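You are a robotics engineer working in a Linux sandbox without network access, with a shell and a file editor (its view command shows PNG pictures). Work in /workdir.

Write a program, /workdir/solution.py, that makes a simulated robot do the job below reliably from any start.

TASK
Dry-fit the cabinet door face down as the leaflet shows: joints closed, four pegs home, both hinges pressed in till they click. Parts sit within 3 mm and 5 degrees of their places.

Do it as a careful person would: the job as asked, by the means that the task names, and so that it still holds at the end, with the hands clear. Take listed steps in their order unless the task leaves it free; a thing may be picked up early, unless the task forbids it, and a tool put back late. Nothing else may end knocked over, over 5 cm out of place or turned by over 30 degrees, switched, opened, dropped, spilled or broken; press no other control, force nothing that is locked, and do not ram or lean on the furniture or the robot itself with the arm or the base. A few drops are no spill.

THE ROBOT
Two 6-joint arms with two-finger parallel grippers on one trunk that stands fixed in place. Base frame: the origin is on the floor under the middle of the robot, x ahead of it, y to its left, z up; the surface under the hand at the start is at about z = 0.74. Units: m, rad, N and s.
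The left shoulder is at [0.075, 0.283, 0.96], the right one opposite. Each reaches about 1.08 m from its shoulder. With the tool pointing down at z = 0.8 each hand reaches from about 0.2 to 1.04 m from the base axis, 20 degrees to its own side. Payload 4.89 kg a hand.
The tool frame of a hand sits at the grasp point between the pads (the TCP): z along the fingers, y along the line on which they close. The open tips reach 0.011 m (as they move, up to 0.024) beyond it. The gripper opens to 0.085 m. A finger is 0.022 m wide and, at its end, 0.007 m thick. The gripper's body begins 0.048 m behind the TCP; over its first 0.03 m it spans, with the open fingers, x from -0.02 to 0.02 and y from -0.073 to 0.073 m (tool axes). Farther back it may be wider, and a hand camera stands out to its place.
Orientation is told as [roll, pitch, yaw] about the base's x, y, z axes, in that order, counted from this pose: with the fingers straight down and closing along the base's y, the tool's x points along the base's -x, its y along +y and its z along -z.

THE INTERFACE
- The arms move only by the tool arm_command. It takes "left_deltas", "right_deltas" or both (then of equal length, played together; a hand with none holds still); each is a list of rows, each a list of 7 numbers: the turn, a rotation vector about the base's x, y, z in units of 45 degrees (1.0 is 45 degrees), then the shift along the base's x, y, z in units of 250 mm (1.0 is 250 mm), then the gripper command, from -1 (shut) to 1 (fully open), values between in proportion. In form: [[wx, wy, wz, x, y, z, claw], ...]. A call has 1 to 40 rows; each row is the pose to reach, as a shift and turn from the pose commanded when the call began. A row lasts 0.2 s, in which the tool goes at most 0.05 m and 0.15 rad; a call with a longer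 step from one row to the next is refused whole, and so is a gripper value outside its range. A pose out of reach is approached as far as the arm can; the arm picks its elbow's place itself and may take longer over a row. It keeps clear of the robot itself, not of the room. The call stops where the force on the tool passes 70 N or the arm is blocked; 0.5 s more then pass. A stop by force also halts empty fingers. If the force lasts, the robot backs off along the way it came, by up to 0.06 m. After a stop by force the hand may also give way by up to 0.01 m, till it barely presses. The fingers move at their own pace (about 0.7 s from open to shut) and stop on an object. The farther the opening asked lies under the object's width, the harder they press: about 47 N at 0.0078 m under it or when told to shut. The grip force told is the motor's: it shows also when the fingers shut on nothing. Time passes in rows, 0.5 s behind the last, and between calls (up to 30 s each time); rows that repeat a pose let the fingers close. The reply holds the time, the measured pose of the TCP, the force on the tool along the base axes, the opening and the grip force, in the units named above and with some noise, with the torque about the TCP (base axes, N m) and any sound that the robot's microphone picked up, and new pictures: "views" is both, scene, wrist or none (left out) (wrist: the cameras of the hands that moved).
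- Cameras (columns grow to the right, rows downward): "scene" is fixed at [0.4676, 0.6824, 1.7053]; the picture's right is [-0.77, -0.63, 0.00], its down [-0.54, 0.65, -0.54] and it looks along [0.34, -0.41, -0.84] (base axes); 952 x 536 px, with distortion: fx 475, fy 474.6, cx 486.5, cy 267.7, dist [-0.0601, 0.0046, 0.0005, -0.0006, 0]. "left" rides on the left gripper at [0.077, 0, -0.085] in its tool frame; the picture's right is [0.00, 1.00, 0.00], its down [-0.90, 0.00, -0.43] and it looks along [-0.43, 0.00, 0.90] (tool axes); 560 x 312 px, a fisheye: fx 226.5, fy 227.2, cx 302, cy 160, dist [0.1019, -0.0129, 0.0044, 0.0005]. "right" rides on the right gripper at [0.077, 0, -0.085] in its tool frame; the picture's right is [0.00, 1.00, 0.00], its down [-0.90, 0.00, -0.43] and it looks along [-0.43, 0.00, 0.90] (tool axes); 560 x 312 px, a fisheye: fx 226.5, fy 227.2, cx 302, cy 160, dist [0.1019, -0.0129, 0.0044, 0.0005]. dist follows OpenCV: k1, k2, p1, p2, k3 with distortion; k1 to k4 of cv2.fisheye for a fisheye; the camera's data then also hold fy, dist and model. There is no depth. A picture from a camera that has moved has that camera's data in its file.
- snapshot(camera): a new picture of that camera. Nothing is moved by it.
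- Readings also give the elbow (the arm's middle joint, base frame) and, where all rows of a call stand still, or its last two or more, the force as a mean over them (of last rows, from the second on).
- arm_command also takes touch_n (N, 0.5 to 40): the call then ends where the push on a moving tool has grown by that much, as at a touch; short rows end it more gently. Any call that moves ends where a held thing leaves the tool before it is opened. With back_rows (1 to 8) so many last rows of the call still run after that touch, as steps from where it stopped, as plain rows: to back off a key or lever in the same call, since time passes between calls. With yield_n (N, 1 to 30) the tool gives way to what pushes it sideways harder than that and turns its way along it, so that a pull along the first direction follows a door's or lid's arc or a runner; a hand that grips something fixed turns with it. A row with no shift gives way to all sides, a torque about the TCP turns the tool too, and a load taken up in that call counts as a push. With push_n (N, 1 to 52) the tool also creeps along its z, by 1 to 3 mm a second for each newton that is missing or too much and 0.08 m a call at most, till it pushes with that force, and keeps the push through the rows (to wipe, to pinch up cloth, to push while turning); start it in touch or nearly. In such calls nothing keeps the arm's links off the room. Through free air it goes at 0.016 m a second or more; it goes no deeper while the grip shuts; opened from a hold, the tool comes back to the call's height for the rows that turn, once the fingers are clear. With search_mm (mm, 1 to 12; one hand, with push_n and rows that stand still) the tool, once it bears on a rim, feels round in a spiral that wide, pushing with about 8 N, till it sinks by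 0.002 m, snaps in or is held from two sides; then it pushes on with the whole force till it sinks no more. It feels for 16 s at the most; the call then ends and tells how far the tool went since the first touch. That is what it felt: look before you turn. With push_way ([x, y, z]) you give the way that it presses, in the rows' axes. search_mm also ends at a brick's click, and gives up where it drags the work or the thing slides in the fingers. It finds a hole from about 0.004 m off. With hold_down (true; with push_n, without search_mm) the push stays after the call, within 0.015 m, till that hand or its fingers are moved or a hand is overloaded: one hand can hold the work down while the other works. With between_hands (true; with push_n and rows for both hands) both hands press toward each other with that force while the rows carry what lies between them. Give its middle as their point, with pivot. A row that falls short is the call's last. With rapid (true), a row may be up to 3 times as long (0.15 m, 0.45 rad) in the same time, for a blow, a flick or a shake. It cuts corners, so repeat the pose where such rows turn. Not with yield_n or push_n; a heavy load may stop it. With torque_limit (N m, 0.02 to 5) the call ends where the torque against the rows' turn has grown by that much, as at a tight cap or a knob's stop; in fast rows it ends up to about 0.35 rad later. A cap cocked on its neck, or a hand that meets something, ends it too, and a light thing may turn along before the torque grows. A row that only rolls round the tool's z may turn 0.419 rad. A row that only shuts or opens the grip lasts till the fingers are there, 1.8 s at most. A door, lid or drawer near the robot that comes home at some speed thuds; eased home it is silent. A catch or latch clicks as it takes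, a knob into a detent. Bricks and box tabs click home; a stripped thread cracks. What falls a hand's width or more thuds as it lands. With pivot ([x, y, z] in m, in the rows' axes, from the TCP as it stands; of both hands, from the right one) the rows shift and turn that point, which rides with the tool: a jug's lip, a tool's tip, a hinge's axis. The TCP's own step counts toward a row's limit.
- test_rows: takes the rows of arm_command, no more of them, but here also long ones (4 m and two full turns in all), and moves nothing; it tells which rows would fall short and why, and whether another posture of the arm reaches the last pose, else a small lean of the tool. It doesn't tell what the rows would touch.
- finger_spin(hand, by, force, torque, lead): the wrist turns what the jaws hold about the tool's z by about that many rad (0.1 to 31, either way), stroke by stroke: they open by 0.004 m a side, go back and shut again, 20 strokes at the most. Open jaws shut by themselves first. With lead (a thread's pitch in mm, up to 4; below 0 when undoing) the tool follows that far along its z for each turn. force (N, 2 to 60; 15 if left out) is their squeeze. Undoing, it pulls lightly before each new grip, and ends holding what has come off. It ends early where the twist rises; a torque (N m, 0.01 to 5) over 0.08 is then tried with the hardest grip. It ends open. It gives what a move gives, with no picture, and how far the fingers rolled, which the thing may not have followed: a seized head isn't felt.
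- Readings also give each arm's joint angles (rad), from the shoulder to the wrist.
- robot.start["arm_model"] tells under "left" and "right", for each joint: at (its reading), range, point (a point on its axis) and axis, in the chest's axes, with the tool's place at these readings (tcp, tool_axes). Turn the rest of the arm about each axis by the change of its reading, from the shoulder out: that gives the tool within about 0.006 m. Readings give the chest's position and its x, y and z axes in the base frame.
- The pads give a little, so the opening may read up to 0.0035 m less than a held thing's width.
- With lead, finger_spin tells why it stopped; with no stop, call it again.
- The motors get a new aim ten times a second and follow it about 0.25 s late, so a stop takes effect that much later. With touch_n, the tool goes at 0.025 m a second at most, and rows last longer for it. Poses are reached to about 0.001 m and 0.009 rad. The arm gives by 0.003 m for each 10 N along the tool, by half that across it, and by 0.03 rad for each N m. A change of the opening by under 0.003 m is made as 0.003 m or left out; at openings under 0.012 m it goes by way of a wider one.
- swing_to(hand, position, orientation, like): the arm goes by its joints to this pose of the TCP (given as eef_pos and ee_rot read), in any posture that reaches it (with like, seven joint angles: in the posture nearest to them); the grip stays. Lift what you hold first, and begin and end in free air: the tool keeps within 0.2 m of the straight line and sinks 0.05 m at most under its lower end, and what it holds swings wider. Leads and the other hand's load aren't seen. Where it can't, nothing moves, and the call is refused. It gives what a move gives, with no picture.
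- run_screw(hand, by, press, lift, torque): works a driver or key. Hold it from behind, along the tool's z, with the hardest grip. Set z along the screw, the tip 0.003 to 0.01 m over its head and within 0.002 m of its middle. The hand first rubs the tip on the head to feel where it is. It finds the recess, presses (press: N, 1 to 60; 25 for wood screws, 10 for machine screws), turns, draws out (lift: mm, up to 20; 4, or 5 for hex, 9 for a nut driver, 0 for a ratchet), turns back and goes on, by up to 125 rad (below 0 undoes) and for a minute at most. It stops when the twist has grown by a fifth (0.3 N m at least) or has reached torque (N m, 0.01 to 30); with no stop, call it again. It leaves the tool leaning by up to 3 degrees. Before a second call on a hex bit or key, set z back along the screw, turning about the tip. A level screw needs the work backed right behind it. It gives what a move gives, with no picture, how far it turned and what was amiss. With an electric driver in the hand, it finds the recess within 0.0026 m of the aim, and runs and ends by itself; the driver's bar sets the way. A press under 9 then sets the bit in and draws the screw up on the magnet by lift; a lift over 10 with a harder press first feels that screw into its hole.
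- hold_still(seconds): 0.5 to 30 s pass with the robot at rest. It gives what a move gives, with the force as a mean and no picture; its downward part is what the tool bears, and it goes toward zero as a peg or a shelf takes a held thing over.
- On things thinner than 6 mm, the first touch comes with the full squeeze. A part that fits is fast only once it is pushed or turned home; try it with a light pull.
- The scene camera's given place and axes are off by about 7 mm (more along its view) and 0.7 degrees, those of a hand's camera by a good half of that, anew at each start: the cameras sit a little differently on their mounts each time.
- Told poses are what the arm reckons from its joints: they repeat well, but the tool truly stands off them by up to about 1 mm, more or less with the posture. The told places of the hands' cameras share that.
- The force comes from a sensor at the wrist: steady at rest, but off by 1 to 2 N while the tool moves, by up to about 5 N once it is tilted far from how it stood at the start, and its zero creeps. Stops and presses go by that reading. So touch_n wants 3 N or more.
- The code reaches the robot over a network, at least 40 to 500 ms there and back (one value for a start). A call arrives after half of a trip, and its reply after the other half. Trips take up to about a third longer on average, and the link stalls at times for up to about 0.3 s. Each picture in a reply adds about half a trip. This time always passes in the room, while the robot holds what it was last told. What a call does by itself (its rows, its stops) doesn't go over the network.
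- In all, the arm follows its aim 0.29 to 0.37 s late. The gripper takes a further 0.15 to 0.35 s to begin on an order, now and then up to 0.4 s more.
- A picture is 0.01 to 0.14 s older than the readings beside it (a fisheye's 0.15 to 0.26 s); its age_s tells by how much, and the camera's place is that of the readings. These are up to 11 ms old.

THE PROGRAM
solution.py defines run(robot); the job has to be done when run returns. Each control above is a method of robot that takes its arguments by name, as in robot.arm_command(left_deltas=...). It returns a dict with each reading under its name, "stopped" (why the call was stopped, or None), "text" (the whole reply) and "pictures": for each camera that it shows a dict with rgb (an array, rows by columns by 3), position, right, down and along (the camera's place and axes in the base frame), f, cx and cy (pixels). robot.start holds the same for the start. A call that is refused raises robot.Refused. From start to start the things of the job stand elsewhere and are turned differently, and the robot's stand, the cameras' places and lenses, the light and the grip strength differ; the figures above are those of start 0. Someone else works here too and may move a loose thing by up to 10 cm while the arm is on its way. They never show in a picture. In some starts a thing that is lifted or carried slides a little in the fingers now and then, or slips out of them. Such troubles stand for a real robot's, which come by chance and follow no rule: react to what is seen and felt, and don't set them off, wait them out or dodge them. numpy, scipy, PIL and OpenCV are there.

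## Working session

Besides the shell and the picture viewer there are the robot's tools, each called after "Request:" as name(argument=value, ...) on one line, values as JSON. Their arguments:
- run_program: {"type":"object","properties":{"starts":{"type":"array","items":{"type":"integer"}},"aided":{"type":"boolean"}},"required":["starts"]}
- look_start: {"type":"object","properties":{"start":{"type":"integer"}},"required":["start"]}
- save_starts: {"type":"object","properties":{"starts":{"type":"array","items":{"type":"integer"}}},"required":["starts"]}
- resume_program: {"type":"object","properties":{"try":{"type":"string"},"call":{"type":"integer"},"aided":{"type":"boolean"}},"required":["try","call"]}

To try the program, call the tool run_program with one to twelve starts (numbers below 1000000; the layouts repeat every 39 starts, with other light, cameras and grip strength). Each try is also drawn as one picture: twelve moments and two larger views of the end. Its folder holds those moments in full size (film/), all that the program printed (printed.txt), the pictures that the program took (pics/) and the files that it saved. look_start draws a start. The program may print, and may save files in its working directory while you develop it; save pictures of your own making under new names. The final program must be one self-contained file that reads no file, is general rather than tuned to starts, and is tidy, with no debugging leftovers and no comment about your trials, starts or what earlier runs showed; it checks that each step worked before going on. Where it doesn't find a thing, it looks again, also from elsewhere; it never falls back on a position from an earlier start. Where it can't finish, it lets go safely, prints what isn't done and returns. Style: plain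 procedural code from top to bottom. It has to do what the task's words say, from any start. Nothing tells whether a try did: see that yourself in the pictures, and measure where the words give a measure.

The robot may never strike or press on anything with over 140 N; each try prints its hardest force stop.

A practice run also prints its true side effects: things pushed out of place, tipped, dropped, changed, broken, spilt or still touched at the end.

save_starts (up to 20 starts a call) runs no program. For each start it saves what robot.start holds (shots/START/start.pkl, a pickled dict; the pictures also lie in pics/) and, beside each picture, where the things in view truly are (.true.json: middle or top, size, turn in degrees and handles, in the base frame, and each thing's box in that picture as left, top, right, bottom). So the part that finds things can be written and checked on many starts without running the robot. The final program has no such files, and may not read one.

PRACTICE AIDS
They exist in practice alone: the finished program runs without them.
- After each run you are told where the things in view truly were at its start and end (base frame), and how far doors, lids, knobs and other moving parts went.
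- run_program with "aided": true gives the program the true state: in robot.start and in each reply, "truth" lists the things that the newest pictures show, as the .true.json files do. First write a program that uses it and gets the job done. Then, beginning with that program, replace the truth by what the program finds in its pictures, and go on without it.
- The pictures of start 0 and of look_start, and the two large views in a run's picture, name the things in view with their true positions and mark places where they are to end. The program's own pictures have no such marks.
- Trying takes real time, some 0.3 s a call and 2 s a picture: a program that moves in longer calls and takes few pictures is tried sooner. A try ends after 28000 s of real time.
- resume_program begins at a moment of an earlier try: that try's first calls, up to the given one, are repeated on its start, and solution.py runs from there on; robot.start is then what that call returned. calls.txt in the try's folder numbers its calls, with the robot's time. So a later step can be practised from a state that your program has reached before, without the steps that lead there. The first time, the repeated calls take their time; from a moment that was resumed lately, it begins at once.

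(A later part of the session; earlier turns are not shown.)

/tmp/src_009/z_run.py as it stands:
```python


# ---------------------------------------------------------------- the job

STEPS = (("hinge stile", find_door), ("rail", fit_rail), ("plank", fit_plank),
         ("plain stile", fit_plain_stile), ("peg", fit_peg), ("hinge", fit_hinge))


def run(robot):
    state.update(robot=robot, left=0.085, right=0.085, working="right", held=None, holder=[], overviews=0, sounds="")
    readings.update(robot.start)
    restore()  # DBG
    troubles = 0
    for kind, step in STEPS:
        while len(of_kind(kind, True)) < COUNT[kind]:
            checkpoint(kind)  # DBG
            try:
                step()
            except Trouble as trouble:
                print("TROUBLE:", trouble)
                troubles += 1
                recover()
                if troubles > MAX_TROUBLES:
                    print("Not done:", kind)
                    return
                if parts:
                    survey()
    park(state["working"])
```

```bash
cd /workdir; cat src/e_plan.py src/f_find.py src/g_handle.py
```

```text
# ---------------------------------------------------------------- choosing grasps and ways

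THICKNESS = dict.fromkeys(WOOD, 0.05) | {"hinge": 0.018, "peg": 0.008}  # between the pads
HALF_TURN = frame(yaw=np.pi)


def opening_for(kind):
    return THICKNESS[kind] + 0.013


def pinch(kind, x, lowest, pitch):
    """The tool, closing along y, with its fingertips at x and their lower corner at a height."""
    T = frame([x, 0, lowest + 0.011 * abs(np.sin(pitch))], 0, pitch) @ DOWN
    return backed(T, fingertip(THICKNESS[kind]))


def make_grasps(kind):
    """The poses of the tool on a part of this kind, and what speaks against each."""
    if kind in WOOD:
        depths = ((0.0098, 0), (0.0075, 0.7)) if kind == "plank" else ((0.015, 0), (0.012, 0.5))
        options = [(frame(yaw=90 * DEG) @ pinch(kind, x, -depth, pitch * DEG), cost + abs(x) * 30 + abs(pitch) / 30)
                   for x in (0, -0.02, 0.02, -0.04, 0.04) for pitch in (0, -20, 20) for depth, cost in depths]
    elif kind == "hinge":
        lying = ((-52, 0.003), (-20, 0.006), (0, 0.007), (0, 0.011), (15, 0.007), (30, 0.006))
        options = [(inverse(REST[kind][0]) @ pinch(kind, -0.003 - 0.00027 * pitch, lowest, pitch * DEG),
                    abs(pitch) / 100 + 100 * max(0, lowest - 0.007)) for pitch, lowest in lying]
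        options += [(pinch(kind, 0.004 - 0.012 * np.sin(pitch * DEG), -0.02, pitch * DEG), cost)
                    for pitch, cost in ((-25, 0), (-33, 0.4), (-40, 1), (25, 0.3))]
    else:
        options = [(pinch(kind, -0.009 * np.sin(pitch * DEG), 0.005, pitch * DEG), (pitch / 25) ** 2)
                   for pitch in (0, -10, -20, -28, -35, -42)]
    options += [(T @ HALF_TURN, cost) for T, cost in options]
    return np.array([T for T, _ in options]), np.array([cost for _, cost in options])


GRASPS = {kind: make_grasps(kind) for kind in COUNT}


def likes(kind, pose):
    """The poses in which a part looks and fits the same as in this one."""
    count = {"plank": 2, "peg": 24}.get(kind, 1)
    return [pose @ frame(yaw=2 * np.pi * k / count) for k in range(count)]


def grasp_costs(kind, poses, room):
    """The cost of taking or leaving a part, for each of its poses, each hand and each grasp."""
    grasps, costs = GRASPS[kind]
    tools, points = np.array(poses)[:, None] @ grasps, hand_points(opening_for(kind))
    stages = (tools, backed(tools, 0.03), backed(tools, 0.09), shifted(tools, 0.04 * Z))
    return costs + np.stack([np.max([strain(hand, T, room, points) for T in stages], axis=0)
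                             + 0.3 * posture(hand, tools)[0] for hand in SIDE], axis=1)


def free_spots(kind, room):
    """Poses in which a part would lie level and clear of the rest, and the cost of each."""
    spots = lattice((-0.28, -0.56, 0), (0.02, 0.56, 0), 0.017)[::2]
    spots = apply(state["place"], spots)
    spots[:, 2] = floor(spots)
    turns = np.array([frame(yaw=a * DEG) @ rest for a in range(0, 360, 30) for rest in REST[kind]])
    poses = np.array([frame(spot) for spot in spots])[:, None] @ turns
    points = apply_all(poses, body(kind))
    level = np.all([floor(points + by) == spots[:, 2, None, None]
                    for by in lattice((-0.004, -0.004, 0), (0.004, 0.004, 0), 1)[::2]], axis=(0, -1))
    gap = clearance(room, points)
    usable = np.argwhere(level & (gap > 0.016))
    chosen = tuple(np.random.default_rng(0).permutation(usable)[:500].T)
    return poses[chosen], (np.maximum(0, 0.04 - gap[chosen]) / 0.02) ** 2


def plan(part, targets, extra=0, relays=True):
    """The cheapest way to bring a part to one of the targets, directly or with stops on free
    spots. Gives the cost, and of the first leg the hand, the grasp, where the part is taken,
    where it is left, and whether that is the target."""
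    kind, room = part["kind"], room_map(part)
    sources = likes(kind, part["pose"])
    taking = grasp_costs(kind, sources, room)
    distance = np.linalg.norm(np.array(targets)[:, :3, 3] - part["pose"][:3, 3], axis=1)
    leaving = grasp_costs(kind, targets, room) + (extra + distance)[:, None, None]
    ends = list(targets)
    if relays and (taking.min(0) + leaving.min(0)).min() > 3:
        spots, cost = free_spots(kind, room)
        stopping = grasp_costs(kind, spots, room)
        onward = (stopping + leaving.min(0)).min((1, 2)) + cost + 1.5
        twice = (stopping + (stopping + onward[:, None, None]).min(0)).min((1, 2)) + cost + 1.5
        leaving = np.vstack([leaving, stopping + np.minimum(onward, twice)[:, None, None]])
        ends += list(spots)
    total = taking.min(0) + leaving.min(0)
    h, g = np.unravel_index(total.argmin(), total.shape)
    end = leaving[:, h, g].argmin()
    return {"cost": total[h, g], "hand": list(SIDE)[h], "grasp": GRASPS[kind][0][g],
            "from": sources[taking[:, h, g].argmin()], "to": ends[end], "last": end < len(targets)}


# ---------------------------------------------------------------- looking for the parts

AREA = (0.53, -0.62), (1.17, 0.86)
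ENOUGH = {"hinge stile": 0.6, "plain stile": 0.7, "rail": 0.7, "plank": 0.8, "hinge": 0.6, "peg": 0.8}


def of_kind(kind, placed):
    return [part for part in parts if part["kind"] == kind and part["placed"] == placed]


def overview():
    """Pictures of the whole table, each time from a little elsewhere."""
    swing = (0, 1, -1)[state["overviews"] % 3]
    state["overviews"] += 1
    views = []
    for hand, lanes in (("left", (0.66, 0.43, 0.19)), ("right", (-0.06, -0.25, -0.44))):
        use(hand)
        state[hand] = 0.085
        for x, y in [(0.66, y) for y in lanes] + [(0.82, y) for y in lanes[::-1]]:
            fly(hand, frame([x, y + 0.04 * swing, 1.02], 20 * DEG * swing, -5 * DEG * (x > 0.7)) @ DOWN)
            views.append(picture(hand))
    return views


def view_of(hand, point, yaw=0, distance=0.2):
    """A picture of a point from above, or from as nearly above as the hand can get."""
    inward = unit(([0.06, 0.42 * SIDE[hand], 0] - point) * [1, 1, 0])
    poses, costs = [], []
    for pitch in (0, -10, -20, -30):
        for pull in np.arange(0, 0.3, 0.02):
            T = frame(point + pull * inward, yaw * DEG, pitch * DEG) @ DOWN
            poses.append(T @ frame(distance * np.array([0.43, 0, -0.9]) - [0.077, 0, -0.085]))
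            costs.append(pull / 0.03 - pitch / 20)
    state[hand] = 0.085
    costs += strain(hand, np.array(poses), room_map(), hand_points(0.085))
    travel(hand, poses[costs.argmin()])
    return picture(hand)


def find_leaflet(views):
    """Where the sheet stands behind the fence, by its white margins."""
    y, up = np.meshgrid(np.arange(-0.12, 0.12, CELL), np.linspace(0.006, 0.06, 7))
    score = 0
    for view in views:
        for side in (-1, 1):
            white = []
            for out in (0.205, 0.215):
                pixels = project(view, apply(state["place"], np.dstack([0.069 + up / 2, y + side * out, up - 0.028])))
                rgb = sample(view["image"], pixels) + 8
                white.append(np.where(sample(view["room"], pixels) > 3, rgb[..., 2] / rgb[..., 0], np.nan))
            score = score + np.nan_to_num(np.clip(white[0] - white[1], -0.15, 0.15)).sum(0)
    return state["place"] @ frame(y[0, np.convolve(score, np.ones(5), "same").argmax()] * Y)


def find_door():
    """Find the hinge stile at the fence, and set both hand cameras right by it."""
    views = overview()
    places = spot(["hinge stile"], views, *AREA)["hinge stile"]
    if not len(places):
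        raise Trouble("the hinge stile is not to be seen")
    x, y, yaw = places[0]
    state["place"] = frame([x, y, BOARD + 0.019], wrap(2 * yaw) / 2)
    state["leaflet"] = find_leaflet(views)
    for hand in ("right", "left"):
        own = [view_of(hand, state["place"][:3, 3], yaw, distance)
               for yaw, distance in ((70, 0.26), (0, 0.26), (0, 0.18), (-70, 0.26))]
        own.append(view_of(hand, state["place"][:3, 3], -120 * SIDE[hand], 0.26))
        own += [view for view in views if view["hand"] == hand]
        stile = {"kind": "hinge stile", "pose": state["place"], "placed": True}
        told = mounts[hand]
        fit([stile], own, (12, 8, 8, 5, 5, 3, 2, 1.5), give=1e-5, calibrate=True)
        fit([stile, {"kind": "pads", "pose": np.eye(4)}], own, give=1e-5, calibrate=True)
        log("calibrated", hand, stile["pose"][:3, 3], agreement(stile, own), (inverse(told) @ mounts[hand])[:3, 3])  # DBG
        if agreement(stile, own)[0] < ENOUGH["hinge stile"]:
            mounts[hand] = told
            raise Trouble("the hinge stile is not to be seen clearly")
    state["place"] = stile["pose"]
    state["leaflet"] = find_leaflet(views)
    log("leaflet", offset_mm(state["place"], state["leaflet"]))  # DBG
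    parts.append(dict(stile, home=True))
    survey(views)


def taken(kind, points):
    """Whether points of a part of this kind would lie in one that is known, or on the leaflet."""
    x, y, _ = apply(inverse(state["leaflet"]), np.mean(points, axis=0))
    rivals = [part for part in parts if part["kind"] == kind or (part["kind"] in WOOD and kind != "hinge")]
    return (x > 0.055 and abs(y) < 0.215) or any(inside(part, points, 0.002).mean() > 0.15 for part in rivals)


def identify(views):
    """Find all parts that are not yet placed."""
    parts[:] = [part for part in parts if part["placed"]]
    wanted = [kind for kind in COUNT if len(of_kind(kind, True)) < COUNT[kind]]
    shapes = [kind for kind in wanted if kind != "peg"] + ["standing hinge"] * ("hinge" in wanted)
    places = spot(shapes, views, *AREA)
    places["peg"] = spot_pegs(views, *apply(state["place"], [(-0.3, -0.44, 0), (0.04, 0.44, 0)])[:, :2])
    for kind in wanted:
        missing, found = COUNT[kind] - len(of_kind(kind, True)), []
        for shape in [kind] + ["standing hinge"] * (kind == "hinge"):
            free = [place for place in places[shape] if not taken(kind, [(*place[:2], BOARD + 0.01)])]
            found += [recognise(kind, guesses(shape, *place), views)
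                      for place in free[:40 if kind == "peg" else missing + 3]]
        found.sort(key=lambda part: -part["score"])
        log("candidates", kind, [round(part["score"], 2) for part in found[:7]])  # DBG
        for part in found:
            if part["score"] > ENOUGH[kind] and len(of_kind(kind, False)) < missing:
                if not taken(kind, apply(part["pose"], body(kind) * 0.6)):
                    if kind == "rail" and groove_evidence(part, views) < 0:
                        part["pose"] = part["pose"] @ HALF_TURN
                    parts.append(part)
                    log("found", describe(part))  # DBG


def survey(views=()):
    """Find the loose parts afresh, looking again from elsewhere while any is missing."""
    views = list(views) or overview()
    for looks_left in (2, 1, 0):
        identify(views)
        if len(parts) == sum(COUNT.values()) or not looks_left:
            break
        views = overview() + views[:12]
    state["holder"] = state["holder"] or [flat(shifted(state["place"], part["pose"][:3, 3] - state["place"][:3, 3]),
                                               BOARD + 0.019) for part in of_kind("peg", False)]


def confirm(part, views):
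    """Measure a loose part anew in close views. Tells whether it lay as it was thought to."""
    kind, before = part["kind"], part["pose"]
    found = recognise(kind, [before], views)
    if found["score"] < ENOUGH[kind] + 0.12:
        shifts = lattice((-0.008, -0.008, 0), (0.008, 0.008, 0), 0.009)[::2] * (2 if kind in WOOD else 0.7)
        found = recognise(kind, [before] + [shifted(before, by) for by in shifts], views)
    log("confirm", kind, round(found["score"], 2), describe(found), "moved", offset_mm(before, found.get("pose", before)))  # DBG
    if found["score"] < ENOUGH[kind]:
        raise Trouble("a %s is not where it was" % kind)
    part["pose"] = found["pose"]
    if kind == "rail": log("groove", groove_evidence(part, views))  # DBG
    if kind == "rail" and groove_evidence(part, views) < -0.05:
        part["pose"] = part["pose"] @ HALF_TURN
    return np.linalg.norm(apply(part["pose"], body(kind)) - apply(before, body(kind)), axis=1).max() < 0.008


def remeasure(part, views):
    """Measure a part of the door anew in close views."""
    before = part["pose"]
    for reaches in ((4, 3, 2, 1.5), (10, 6, 4, 2, 1.5)):
        part["pose"] = before
        fit([part], views, reaches, give=1e-5)
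        share, count = agreement(part, views)
        log("remeasure", part["kind"], round(share, 2), count, "moved", offset_mm(before, part["pose"]))  # DBG
        if share > 0.55 and count > 20:
            return
    part["pose"] = before
    raise Trouble("the %s is not where it was" % part["kind"])


# ---------------------------------------------------------------- taking and leaving parts

ZONE = (-0.275, -0.16, -0.03), (0.03, 0.16, 0.03)  # what the assembly needs, from the door's place


def check_hold(hand, part):
    if abs(readings[hand + "_width"] - THICKNESS[part["kind"]]) > 0.0025:
        raise Trouble("the %s hand does not hold the %s" % (hand, part["kind"]))


def close_on(hand, part, grasp):
    """Come down on a part that has just been measured, and grip it."""
    goal = part["pose"] @ grasp
    state[hand] = opening_for(part["kind"])
    if miss(hand, backed(goal, 0.09)) > 0.012:
        travel(hand, backed(goal, 0.07))
    move(hand, backed(goal, 0.028), 0.03)
    if move(hand, goal, 0.004, touch_n=7):
        raise Trouble("a finger met something beside the %s" % part["kind"])
    grip(hand, 0)
    check_hold(hand, part)
    off = inverse(goal) @ tool(hand)  # the jaws set the part right only across their pads
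    part["grasp"] = grasp @ frame(off[:3, 3] * [1, 0, 1], 0, turn_vector(off[:3, :3])[1])


def take(part, leg):
    """Look at a part closely and lift it, unless it lies otherwise than was planned for."""
    hand, part["pose"] = leg["hand"], leg["from"]
    log("take", describe(part), hand, "cost", round(leg["cost"], 1), "tool", describe_tool(leg["from"] @ leg["grasp"]), "->", describe_tool(leg["to"] @ leg["grasp"]), leg["last"])  # DBG
    state[hand] = opening_for(part["kind"])
    above = backed(part["pose"] @ leg["grasp"], 0.09)
    sideways = np.array([-1, 1, -0.6, 0.6]) * (0.125 if part["kind"] in WOOD else 0.07)
    sides = np.array([above @ frame(by * Y) for by in sideways])
    costs = strain(hand, sides, room_map(), hand_points(state[hand])) + [0, 0, 1.5, 1.5]
    views = []
    for pose in [sides[costs.argmin()]] * int(np.isfinite(costs.min())) + [above]:
        travel(hand, pose)
        views.append(picture(hand))
    if not confirm(part, views):
        return False
    close_on(hand, part, leg["grasp"])
    state["held"] = part
    nudge(hand, 0.03 * Z, 0.015)
    check_hold(hand, part)
    if part["kind"] not in WOOD: picture(hand)  # DBG
    return True


def let_go(hand):
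    if miss(hand, aims[hand]) > 0.0015:  # stop pressing first
        move(hand, tool(hand), 0.01)
    grip(hand, min(0.085, readings[hand + "_width"] + 0.011))
    state["held"] = None
    move(hand, backed(aims[hand], 0.07), 0.025)


def lower(hand, part, pose):
    """Carry a part over a pose and ease it down. Tells whether it got there."""
    goal = pose @ part["grasp"]
    travel(hand, shifted(goal, 0.025 * Z), part)
    picture(hand)  # DBG
    check_hold(hand, part)
    move(hand, goal, 0.003, touch_n=5)
    check_hold(hand, part)
    return tool(hand)[2, 3] < goal[2, 3] + 0.008


def bring(part, targets, extra=0, but_last=False):
    """Bring a part to one of the targets; with but_last, give the last leg instead of going it."""
    for other in list(parts):
        higher = middle(other)[2] > middle(part)[2] + 0.001
        if higher and not other["placed"] and inside(part, apply(other["pose"], body(other["kind"])), 0.004).any():
            put_aside(other)
    for _ in range(6):
        leg = plan(part, targets, extra)
        if not np.isfinite(leg["cost"]):
            raise Trouble("there is no way to move the %s" % part["kind"])
        if leg["last"] and but_last:
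            return leg
        if take(part, leg):
            if not lower(leg["hand"], part, leg["to"]):
                raise Trouble("something lies where the %s is to go" % part["kind"])
            part["pose"] = leg["to"]
            let_go(leg["hand"])
            if leg["last"]:
                return leg
    raise Trouble("the %s does not get to its place" % part["kind"])


def middle(part):
    return apply(part["pose"], body(part["kind"])).mean(0)


def put_aside(part):
    spots, costs = free_spots(part["kind"], room_map(part, [(state["place"], ZONE)]))
    if not len(spots):
        raise Trouble("there is no room to put the %s aside" % part["kind"])
    bring(part, spots, costs)


def clear(box, but):
    """Put aside what lies in a box, the part that is easiest to get at first."""
    while lying_in(box, but):
        put_aside(min(lying_in(box, but), key=awkwardness))


def awkwardness(part):
    return grasp_costs(part["kind"], [part["pose"]], room_map(part)).min()


def lying_in(box, but):
    """The loose parts, but for one, that reach into a box given from the door's place."""
    def reaches_in(part):
        q = apply(inverse(state["place"]) @ part["pose"], body(part["kind"]))
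        return ((q > box[0]) & (q < box[1])).all(1).any()
    return [part for part in parts if part is not but and not part["placed"] and reaches_in(part)]


def recover():
    """Put back what a hand still holds, and get the hand free."""
    hand, part = state["working"], state["held"]
    if part and readings[hand + "_width"] > 0.004:
        try:
            nudge(hand, 0.02 * Z, 0.015)
            lower(hand, part, part["pose"])
        except Trouble:
            nudge(hand, -0.15 * Z, 0.004, touch_n=5)
    if hand:
        let_go(hand)
```

```bash
cd /workdir; cat src/h_steps.py src/z_run.py; cat dev/t_v.py dev/dbg.py build.py
```

```text
# ---------------------------------------------------------------- the frame and the planks

RAIL_X, RAIL_Y, PLAIN_X = -0.101, 0.125, -0.202  # places in the door, from the hinge stile
PLANK_Z = -0.0004


def give_up(what):
    print("Not done:", what)


def hinge_stile():
    return of_kind("hinge stile", True)[0]


def door():
    return hinge_stile()["pose"]


def door_views(hand, points, distance=0.2):
    return [view_of(hand, apply(door(), [x, y, 0]), distance=distance) for x, y in points]


def along_door(T, by):
    return shifted(T, state["place"][:3, :3] @ by)


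def ahead(hand, goal):
    """How far the tool still has to go towards the fence to be at a pose."""
    return (goal[:3, 3] - tool(hand)[:3, 3]) @ state["place"][:3, 0]


def loose(kind):
    if not of_kind(kind, False):
        raise Trouble("no %s is to be seen" % kind)
    return of_kind(kind, False)


def handier(pose):
    """The hand that reaches a pose of the tool more easily."""
    return min(SIDE, key=lambda hand: posture(hand, pose)[0] - 0.04 * (hand == state["working"]))


def dip(hand, pose, opening):
    """Bring empty fingers down to a pose beside a part."""
    state[hand] = opening
    travel(hand, shifted(pose, 0.03 * Z))
    if move(hand, pose, 0.004, touch_n=7):
        raise Trouble("a finger met something beside the door")


def free_end(rail):
    return apply(rail["pose"], [0, 0.09 * np.sign(rail["place"][1, 3]), 0])


def mouth():
    """The door's frame as the free ends of the two rails give it."""
    rails = of_kind("rail", True)
    yaw = np.mean([yaw_of(rail["pose"] @ inverse(rail["place"])) for rail in rails])
    return frame(np.mean([free_end(rail) for rail in rails], axis=0), yaw) @ frame([0.09 - RAIL_X, 0, 0])


def square_rails(hand):
    """Where the rails are not parallel, swing them right by their free tenons. Tells whether they were."""
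    rails = of_kind("rail", True)
    apart = np.linalg.norm(free_end(rails[0]) - free_end(rails[1]))
    log("rail ends apart", round(apart * 1000, 1), [(apply(inverse(door()), free_end(r)) * 1000).round(1) for r in rails])  # DBG
    if abs(apart - 2 * RAIL_Y) < 0.001:
        return True
    for rail in rails:
        y = rail["place"][1, 3]
        if abs(apply(inverse(door()), free_end(rail))[1] - y) > 0.0005:
            pose = door() @ frame([RAIL_X - 0.093, y, fingertip(0.03) - 0.015]) @ DOWN
            dip(hand, pose, 0.042)
            line_up(hand, pose, np.zeros(3))
            grip(hand, 0.028)
            let_go(hand)
    return False


def upright_grasp(part, poses):
    """The hand and the upright grasp in the middle that do best for all these poses of a part."""
    costs = grasp_costs(part["kind"], poses, room_map(part))[0]
    grasps = GRASPS[part["kind"]][0]
    stretch = np.array([posture(hand, poses[-1] @ grasps)[0] for hand in SIDE])
    costs = costs + 100 * np.maximum(0, stretch - 0.77) + 20 * (abs(grasps[:, 1, 3]) > 0.001)
    h, g = np.unravel_index(costs.argmin(), costs.shape)
    return list(SIDE)[h], grasps[g]


def advance(hand, goal, step):
    """Go on towards the fence till the tool is abreast of a pose, or gets no farther."""
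    for _ in range(4):
        before = ahead(hand, goal)
        stopped = move(hand, along_door(aims[hand], [before, 0, 0]), step, touch_n=5)
        if not stopped or before - ahead(hand, goal) < 0.001 or ahead(hand, goal) < 0.0015:
            break


def slide_in(hand, part, grasp, home, entry, short):
    """Grip a part that lies behind its joint and slide it in till it is short of home by so
    much. It enters the joint at the distance entry from home."""
    close_on(hand, part, grasp)
    goal, behind = home @ part["grasp"], part["pose"] @ part["grasp"]
    front = home[:3, 3] + (0.1 if part["kind"] == "rail" else 0.025) * state["place"][:3, 0]
    lift = 0 if part["kind"] == "plank" else 0.0004
    for sideways, up in ((0, 0), (0, -0.0005), (0.0007, 0), (-0.0007, 0), (0, 0.0006), (0.0015, 0), (-0.0015, 0)):
        end = along_door(goal, [0, sideways, lift + up])
        start = along_door(end, [-entry - 0.004, 0, 0])
        nudge(hand, (start[2, 3] - aims[hand][2, 3]) * Z, 0.004)
        if move(hand, start, 0.004, touch_n=7):
            move(hand, start, 0.002, touch_n=7)
        line_up(hand, start, apply(inverse(goal), front))
        check_hold(hand, part)
        advance(hand, along_door(end, [0.01 - entry, 0, 0]), 0.0008)
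        log("slid", part["kind"], sideways, up, "in by", round((entry - ahead(hand, goal)) * 1000, 1), "F", force(hand))  # DBG
        if ahead(hand, goal) < entry - 0.007:
            part.update(pose=along_door(home, [-entry, 0, 0]), placed=True, home=False)
            if entry - short > 0.03:
                advance(hand, along_door(end, [-short, 0, 0]), 0.003)
            elif short <= 0:
                advance(hand, along_door(end, [-short, 0, 0]), 0.001)
            part["pose"] = along_door(home, [-ahead(hand, goal), 0, 0])
            log("slid on, left", round(ahead(hand, goal) * 1000, 1), "F", force(hand))  # DBG
            return let_go(hand)
        move(hand, along_door(aims[hand], [ahead(hand, start), 0, 0]), 0.003)
    move(hand, behind, 0.004, touch_n=6)
    raise Trouble("the %s does not enter its joint" % part["kind"])


def push(part, firmly):
    """Push a part that has entered its joint home with the flanks of the fingers."""
    opening, rear = (0.012, 0.104) if part["kind"] == "rail" else (0.085, 0.025)
    home = door() @ part["place"]
    behind = frame([-rear - 0.011, 0, fingertip(opening) - 0.011]) @ DOWN
    now, goal = (frame(T[:3, 3], yaw_of(door())) @ behind for T in (part["pose"], home))
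    hand = handier(goal)
    dip(hand, along_door(now, [-0.006, 0, 0]), opening)
    if not move(hand, along_door(goal, [-0.003, 0, 0]), 0.002, touch_n=firmly):
        move(hand, along_door(goal, [0.004, 0, 0]), 0.0005, touch_n=firmly)
    log("pushed", part["kind"], "left", offset_mm(goal, tool(hand)), "F", force(hand))  # DBG
    part["pose"] = along_door(home, [-max(0, ahead(hand, goal)), 0, 0])
    back = along_door(aims[hand], [-0.005, 0, 0])
    follow(hand, [back, back, shifted(back, 0.025 * Z), shifted(back, 0.05 * Z)])


def close_joint(part):
    """Look whether a wooden part is home, and push it on while it is not."""
    x, y = part["place"][:2, 3]
    points = [(x - 0.04, 0.5 * y), (-0.05, 0.9 * y)] if y else [(x + 0.02, -0.06), (x + 0.02, 0.06)]
    if not y and x < -0.12:
        points.append((-0.04, 0))
    ends = [(0, s * WOOD[part["kind"]][0], 0) for s in (-1, 1)]
    for firmly in (5, 6.5, 8, None):
        views = door_views(state["working"], points)
        remeasure(hinge_stile(), views)
        remeasure(part, views)
        gaps = apply(part["place"], ends) - apply(inverse(door()) @ part["pose"], ends)
        log("gap", part["kind"], (gaps[:, :2].T * 1000).round(1).tolist(), "door", offset_mm(state["place"], door()))  # DBG
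        if abs(gaps[:, 0]).max() < (0.0012 if firmly else 0.002):
            part["home"] = True
            return
        if firmly:
            push(part, firmly)
    raise Trouble("the joint of the %s does not close" % part["kind"])


def fit_rail():
    lanes = {side: ((-0.265, side * RAIL_Y - 0.05, -0.03), (0, side * RAIL_Y + 0.05, 0.03)) for side in (-1, 1)}
    for rail in of_kind("rail", True):
        del lanes[np.sign(rail["place"][1, 3])]
    places = {side: frame([RAIL_X, side * RAIL_Y, 0], side * 90 * DEG) for side in lanes}
    stages = {side: along_door(door() @ places[side], [-0.042, 0, 0]) for side in lanes}
    rail, side = min(((rail, side) for rail in loose("rail") for side in lanes),
                     key=lambda c: len(lying_in(lanes[c[1]], c[0])) + np.linalg.norm(middle(c[0]) - stages[c[1]][:3, 3]))
    rail["place"] = places[side]
    clear(lanes[side], rail)
    for _ in range(3):
        bring(rail, [stages[side]])
        hand, grasp = upright_grasp(rail, [rail["pose"], door() @ rail["place"]])
        views = door_views(hand, [(-0.05, 0.11 * side), (-0.13, 0.01 * side)])
        remeasure(hinge_stile(), views)
        if confirm(rail, views):
            return slide_in(hand, rail, grasp, door() @ rail["place"], 0.028, -0.001)
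    raise Trouble("the rail does not stay where it is laid")


def fit_across(kind, place, stage_x, entry, short):
    """Fit a plank between the rails or the plain stile onto them."""
    part = min(loose(kind), key=lambda part: len(lying_in(ZONE, part)) + np.linalg.norm(middle(part) - door()[:3, 3]))
    part["place"] = place
    clear(ZONE, part)
    stage = flat(door() @ frame([stage_x, 0, 0], yaw_of(place)), BOARD + WOOD[kind][2])
    for _ in range(3):
        bring(part, likes(kind, stage))
        part["pose"] = stage
        hand, grasp = upright_grasp(part, [stage, along_door(door() @ place, [-short, 0, 0])])
        for tries_left in (2, 1, 0):
            views = door_views(hand, [(-0.18, -0.07), (-0.18, 0.07)])
            for rail in of_kind("rail", True):
                remeasure(rail, views)
            staged = confirm(part, views)
            if not staged or not tries_left or square_rails(hand):
                break
        if staged:
            slide_in(hand, part, grasp, mouth() @ place, entry, short)
            return push(part, 4)
    raise Trouble("the %s does not stay where it is laid" % kind)


def fit_plank():
    x = -0.05 * (len(of_kind("plank", True)) + 1)
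    fit_across("plank", frame([x, 0, PLANK_Z]), -0.24, x - PLAIN_X, 0.018)


def fit_plain_stile():
    fit_across("plain stile", frame([PLAIN_X, 0, 0], np.pi), -0.25, 0.028, 0.016)


def straighten_door():
    """Look whether the door has crept along the fence, and push it back by a rail."""
    stiles = [hinge_stile()] + of_kind("plain stile", True)
    for tries_left in (3, 2, 1, 0):
        views = door_views(state["working"], [(-0.04, -0.07), (-0.17, 0), (-0.04, 0.07)])
        for stile in stiles:
            remeasure(stile, views)
        off = np.mean([apply(inverse(state["place"]), stile["pose"][:3, 3])[1] for stile in stiles])
        log("door off", round(off * 1000, 1), [offset_mm(state["place"], stile["pose"]) for stile in stiles])  # DBG
        if abs(off) < 0.0013:
            return
        if tries_left:
            side = np.sign(off)
            clear(((-0.15, side * 0.19 - 0.04, -0.03), (-0.05, side * 0.19 + 0.04, 0.03)), None)
            goal = state["place"] @ frame([RAIL_X, side * 0.1565, fingertip(0) - 0.011]) @ DOWN
            hand = handier(goal)
            dip(hand, along_door(goal, [0, off + side * 0.008, 0]), 0)
            move(hand, along_door(goal, [0, -0.0005 * side * (3 - tries_left), 0]), 0.0008, touch_n=8)
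            back = along_door(aims[hand], [0, side * 0.005, 0])
            follow(hand, [back, back, shifted(back, 0.025 * Z), shifted(back, 0.05 * Z)])
    give_up("the door is not back in its place")


# ---------------------------------------------------------------- pegs and hinges

def fetch_for(part, stile, place):
    """Measure a hole of a stile, take the part for it, and hold it just over the hole."""
    kind = part["kind"]
    for _ in range(3):
        leg = bring(part, likes(kind, stile["pose"] @ place), but_last=True)
        hand, seat = leg["hand"], inverse(stile["pose"]) @ leg["to"]
        x, y, _ = apply(inverse(door()) @ stile["pose"], place[:3, 3])
        remeasure(stile, door_views(hand, [(x, 0.3 * y), (x, y)], 0.18))
        if take(part, leg):
            part.update(stile=stile, place=seat)
            travel(hand, shifted(stile["pose"] @ seat @ part["grasp"], 0.04 * Z), part)
            picture(hand)  # DBG
            check_hold(hand, part)
            return hand
    raise Trouble("the %s does not stay where it is" % kind)


def height_over(hand, goal):
    return tool(hand)[2, 3] - goal[2, 3]


def enter(hand, part, depth):
    """Lower a held part into its hole of this depth, feeling for it if the part meets the rim."""
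    home = part["stile"]["pose"] @ part["place"]
    goal = home @ part["grasp"]
    over = shifted(goal, (depth + 0.004) * Z)
    move(hand, over, 0.01)
    line_up(hand, over, apply(inverse(goal), apply(part["stile"]["pose"], part["place"][:3, 3] * [1, 1, 0]) - depth * Z))
    stopped = nudge(hand, -0.01 * Z, 0.0008, touch_n=5)
    log("entered", part["kind"], round((depth - height_over(hand, goal)) * 1000, 1), "F", force(hand), stopped)  # DBG
    if height_over(hand, goal) > depth - 0.003:
        follow(hand, [aims[hand]] * 2, push_n=12, search_mm=4, push_way=[0, 0, -1])
        aims[hand] = tool(hand)
        log("searched", offset_mm(goal, tool(hand)), "F", force(hand))  # DBG
    check_hold(hand, part)
    if height_over(hand, goal) > depth - 0.003:
        raise Trouble("the hole for the %s is not to be found" % part["kind"])
    part.update(pose=home, placed=True, home=False)
    state["held"] = None
    return goal


def press(hand, most, done):
    """Press straight down step by step, till done says so or the force is at its most."""
    for _ in range(16):
        if done() or force(hand)[2] > most:
            break
        step = np.clip(0.0005 * (most - force(hand)[2]), 0.002, 0.005)
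        if nudge(hand, np.r_[0.0001 * force(hand)[:2], -step], 0.002):
            break
        log("press", tool(hand)[:3, 3], "F", force(hand), state["sounds"])  # DBG


def clicked():
    return "snap" in state["sounds"] or "click" in state["sounds"]


def seat(hand, part, goal, most):
    """Press a hinge till it clicks, or a peg till the tool is at goal, and let go."""
    if part["kind"] == "hinge":
        press(hand, most, clicked)
        part["home"] = clicked()
    else:
        press(hand, 13, lambda: False)
        press(hand, most, lambda: height_over(hand, goal) < 0.0013)
        part["home"] = abs(height_over(hand, goal)) < 0.0018
    log(part["kind"], "at", offset_mm(goal, tool(hand)), part["home"])  # DBG
    let_go(hand)
    picture(hand)  # DBG


def press_on_top(part):
    """Press a peg or a hinge that is in its hole, but not home, with the shut fingers."""
    top = apply(part["pose"], [0, 0, 0.02] if part["kind"] == "peg" else [0.0035, 0, 0.039])
    poses, costs = [], []
    for pitch in (0, -10, -20, -30):
        for yaw in (0, -30, 30):
            corner = [0.011 * (pitch < 0), 0, fingertip(0)]
            poses.append(frame(top, yaw * DEG, pitch * DEG) @ DOWN @ frame(-np.array(corner)))
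            costs.append(-pitch / 10)
    costs = [costs + strain(hand, np.array(poses), room_map(part), hand_points(0)) for hand in SIDE]
    h, best = np.unravel_index(np.argmin(costs), np.shape(costs))
    hand, goal = list(SIDE)[h], poses[best]
    state[hand] = 0
    travel(hand, shifted(goal, 0.025 * Z))
    if not move(hand, shifted(goal, -0.005 * Z), 0.0015, touch_n=5):
        parts.remove(part)
        raise Trouble("the %s is not in its hole" % part["kind"])
    seat(hand, part, goal, 56)
    if not part["home"]:
        give_up("a %s is not home" % part["kind"])
        part["home"] = True


def fit_peg():
    holes = [(stile, frame([-0.013, y, 0.004])) for stile in [hinge_stile()] + of_kind("plain stile", True)
             for y in (-RAIL_Y, RAIL_Y)]
    stile, place = next((stile, place) for stile, place in holes if not any(
        inside(peg, apply(stile["pose"], place[:3, 3]), 0.01) for peg in of_kind("peg", True)))
    peg = min(loose("peg"), key=lambda peg: plan(peg, likes("peg", stile["pose"] @ place), relays=False)["cost"])
    hand = fetch_for(peg, stile, place)
    seat(hand, peg, enter(hand, peg, 0.016), 22)


def fit_hinge():
    taken_y = [hinge["place"][1, 3] for hinge in of_kind("hinge", True)]
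    place = frame([0.0025, -taken_y[0] if taken_y else -0.07, 0.027])
    hinge = min(loose("hinge"), key=awkwardness)
    hand = fetch_for(hinge, hinge_stile(), place)
    state["sounds"] = ""
    seat(hand, hinge, enter(hand, hinge, 0.012), 56)


# ---------------------------------------------------------------- the job

FITS = {"hinge stile": find_door, "rail": fit_rail, "plank": fit_plank,
        "plain stile": fit_plain_stile, "peg": fit_peg, "hinge": fit_hinge}
MOST_TROUBLES = 14


def fit_all(kind):
    """Fit the parts of one kind, and see that each is home before the next."""
    while True:
        checkpoint(kind)  # DBG
        for part in of_kind(kind, True):
            if not part["home"]:
                (close_joint if kind in WOOD else press_on_top)(part)
        if len(of_kind(kind, True)) == COUNT[kind]:
            return
        FITS[kind]()


def run(robot):
    readings.update(robot.start)
    aims.update({hand: tool(hand) for hand in SIDE})
    state.update(robot=robot, left=0.085, right=0.085, working="right", held=None, holder=[], overviews=0, sounds="")
    restore()  # DBG
    steps = ["hinge stile", "rail", "plank", "plain stile", "door", "peg", "hinge", "door"]
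    steps = steps[state.get("step", 0):]  # DBG
    troubles, lost = 0, False
    while steps and troubles <= MOST_TROUBLES:
        state["step"] = 8 - len(steps)  # DBG
        try:
            if lost and parts:
                survey()
            lost = False
            if steps[0] == "door":
                straighten_door()
            else:
                fit_all(steps[0])
            steps.pop(0)
        except (Trouble, robot.Refused) as trouble:
            print("Setback:", trouble)
            log("TROUBLE", trouble)  # DBG
            troubles, lost = troubles + 1, True
            if troubles > MAX_TROUBLES: troubles = 99  # DBG
            try:
                recover()
            except (Trouble, robot.Refused):
                grip(state["working"], 0.085)
    try:
        park(state["working"])
    except (Trouble, robot.Refused) as trouble:
        print("Setback:", trouble)
    if steps:
        print("Not done:", ", ".join(dict.fromkeys(steps)))
import sys,glob,pickle,os
import numpy as np,cv2
for f in sorted(glob.glob('/workdir/src/[a-z]_*.py')): exec(compile(open(f).read(),f,'exec'))
np.set_printoptions(precision=4,suppress=True,linewidth=200)
def log(*a): print(*a)
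def describe(part):
    if "pose" not in part: return part["kind"]
    T = part["pose"]; return "%s %s yaw %.1f lean %.1f" % (part["kind"], T[:3, 3], yaw_of(T) / DEG, lean_of(T) / DEG)
def offset_mm(a, b):
    return "%s %.2fdeg" % (((b[:3, 3] - a[:3, 3]) * 1000).round(1), turn_vector(b[:3, :3] @ a[:3, :3].T)[2] / DEG)
def lv(run,n,keep=False):
    """load a debug view; sets parts, mounts, state"""
    d=pickle.load(open(glob.glob('/workdir/runs/%s/v%04d.pkl'%(run,n))[0],'rb'))
    pic=d['pic'];pic['rgb']=cv2.imdecode(pic['rgb'],1);readings.update(d['rd'])
    if not keep:
        mounts.update(d['mounts']);parts[:]=d['parts'];state['place']=d['place'];state.update(d.get('state',{}))
    v=make_view(d['h'],pic,tool(d['h']),readings[d['h']+'_width']);v['rgb']=pic['rgb'];v['n']=n
    return v
def nums(run): return sorted(int(f[-8:-4]) for f in glob.glob('/workdir/runs/%s/v*.pkl'%run))
def show(v,ps=(),centre=None,half=60,k=5,cols=((255,0,0),(0,255,0),(0,128,255),(255,255,0))):
    im=v['rgb']
    if centre is None: x0=y0=0;k=k if k!=5 else 2;crop=im
    else:
        c=project(v,np.array(centre)[None])[0];x0=int(np.clip(c[0]-half,0,im.shape[1]-2*half));y0=int(np.clip(c[1]-half,0,im.shape[0]-2*half));crop=im[y0:y0+2*half,x0:x0+2*half]
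    out=cv2.resize(crop,None,fx=k,fy=k,interpolation=cv2.INTER_CUBIC)
    for i,p in enumerate(ps):
        q=outline(p,v)[0]
        if len(q):
            for u in project(v,q): cv2.circle(out,(int((u[0]-x0+.5)*k),int((u[1]-y0+.5)*k)),1,cols[i%len(cols)],-1)
    cv2.putText(out,str(v['n']),(4,14),0,.5,(255,255,0),1)
    return out
def sheet(ims,cols,f='/tmp/a.png'):
    ims=list(ims)
    while len(ims)%cols: ims.append(0*ims[0])
    cv2.imwrite(f,np.vstack([np.hstack(ims[i:i+cols]) for i in range(0,len(ims),cols)])[...,::-1])


# DEBUG HELPERS
import pickle, time, base64
np.set_printoptions(precision=4, suppress=True, linewidth=200)
CALLS = [0]
TRACE = open("trace.txt", "w")
def log(*a):
    s = " ".join(str(x) for x in a).replace("np.float64", "")
    TRACE.write("## [%d %.0fs] %s\n" % (CALLS[0], readings.get("clock", 0), s)); TRACE.flush()
def trace(hand, reply, n, options):
    CALLS[0] += 1
    TRACE.write("%d %.1f %s n=%d %s e=%s p=%s r=%s F=%s w=%.4f %s %s\n" % (CALLS[0], reply["clock"], hand[0], n, options or "", ((tool(hand) - aims[hand])[:3, 3] * 1000).round(1), reply[hand + "_eef_pos"], reply[hand + "_ee_rot"], reply[hand + "_contact_force"], reply[hand + "_width"], (reply["stopped"] or "").replace("the force on the tool changed by as much as was asked; the commanded pose is now the measured one", "touch")[:130], reply.get("heard", ""))); TRACE.flush()
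    if reply.get("heard"): log("HEARD", reply["heard"])
    if reply["stopped"] and "as much as was asked" not in reply["stopped"]: log("STOPPED", reply["stopped"])
def keep(hand, shot):
    CALLS[0] += 1
    pic = dict(shot); pic["rgb"] = cv2.imencode(".png", shot["rgb"], [cv2.IMWRITE_PNG_COMPRESSION, 1])[1]
    pickle.dump(dict(pic=pic, h=hand, rd={k: v for k, v in readings.items() if k.startswith(hand)}, mounts=dict(mounts), parts=parts, place=state.get("place"), state={k: v for k, v in state.items() if k != "robot"}), open("v%04d.pkl" % CALLS[0], "wb"))
def describe(part):
    if "pose" not in part: return part["kind"]
    T = part["pose"]; return "%s %s yaw %.1f lean %.1f" % (part["kind"], T[:3, 3], yaw_of(T) / DEG, lean_of(T) / DEG)
def describe_tool(T):
    return "%s %s" % (T[:3, 3].round(3), Rotation.from_matrix((T @ DOWN)[:3, :3]).as_euler("xyz", degrees=True).round())
def offset_mm(a, b):
    return "%s %.2fdeg" % (((b[:3, 3] - a[:3, 3]) * 1000).round(1), turn_vector(b[:3, :3] @ a[:3, :3].T)[2] / DEG)
def checkpoint(kind):
    log("==== step", kind, "cpu", round(time.process_time()))
    pickle.dump(dict(parts=parts, mounts=mounts, state={k: v for k, v in state.items() if k != "robot"}, aims=aims, calls=CALLS[0]), open("ck%04d.pkl" % CALLS[0], "wb"))
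def restore():
    if RESUME:
        d = pickle.loads(base64.b64decode(RESUME)); parts[:] = d["parts"]; mounts.update(d["mounts"]); state.update(d["state"]); CALLS[0] = d["calls"]; aims.update(d["aims"])
"""python3 build.py [final | CHECKPOINT.pkl]"""
import glob,sys,base64,os
src="".join(open(f).read() for f in sorted(glob.glob('/workdir/src/[a-z]_*.py')))
arg=sys.argv[1] if len(sys.argv)>1 else ''
if arg=='final':
    src="".join(l for l in src.splitlines(True) if not l.rstrip().endswith('# DBG'))
else:
    src+=open('/workdir/dev/dbg.py').read()+"RESUME = %r\nMAX_TROUBLES = %s\n"%(base64.b64encode(open(arg,'rb').read()) if arg else None,os.environ.get('MT',3))
open('/workdir/solution.py','w').write(src);compile(src,'s','exec');print(len(src.splitlines()),'lines')
```

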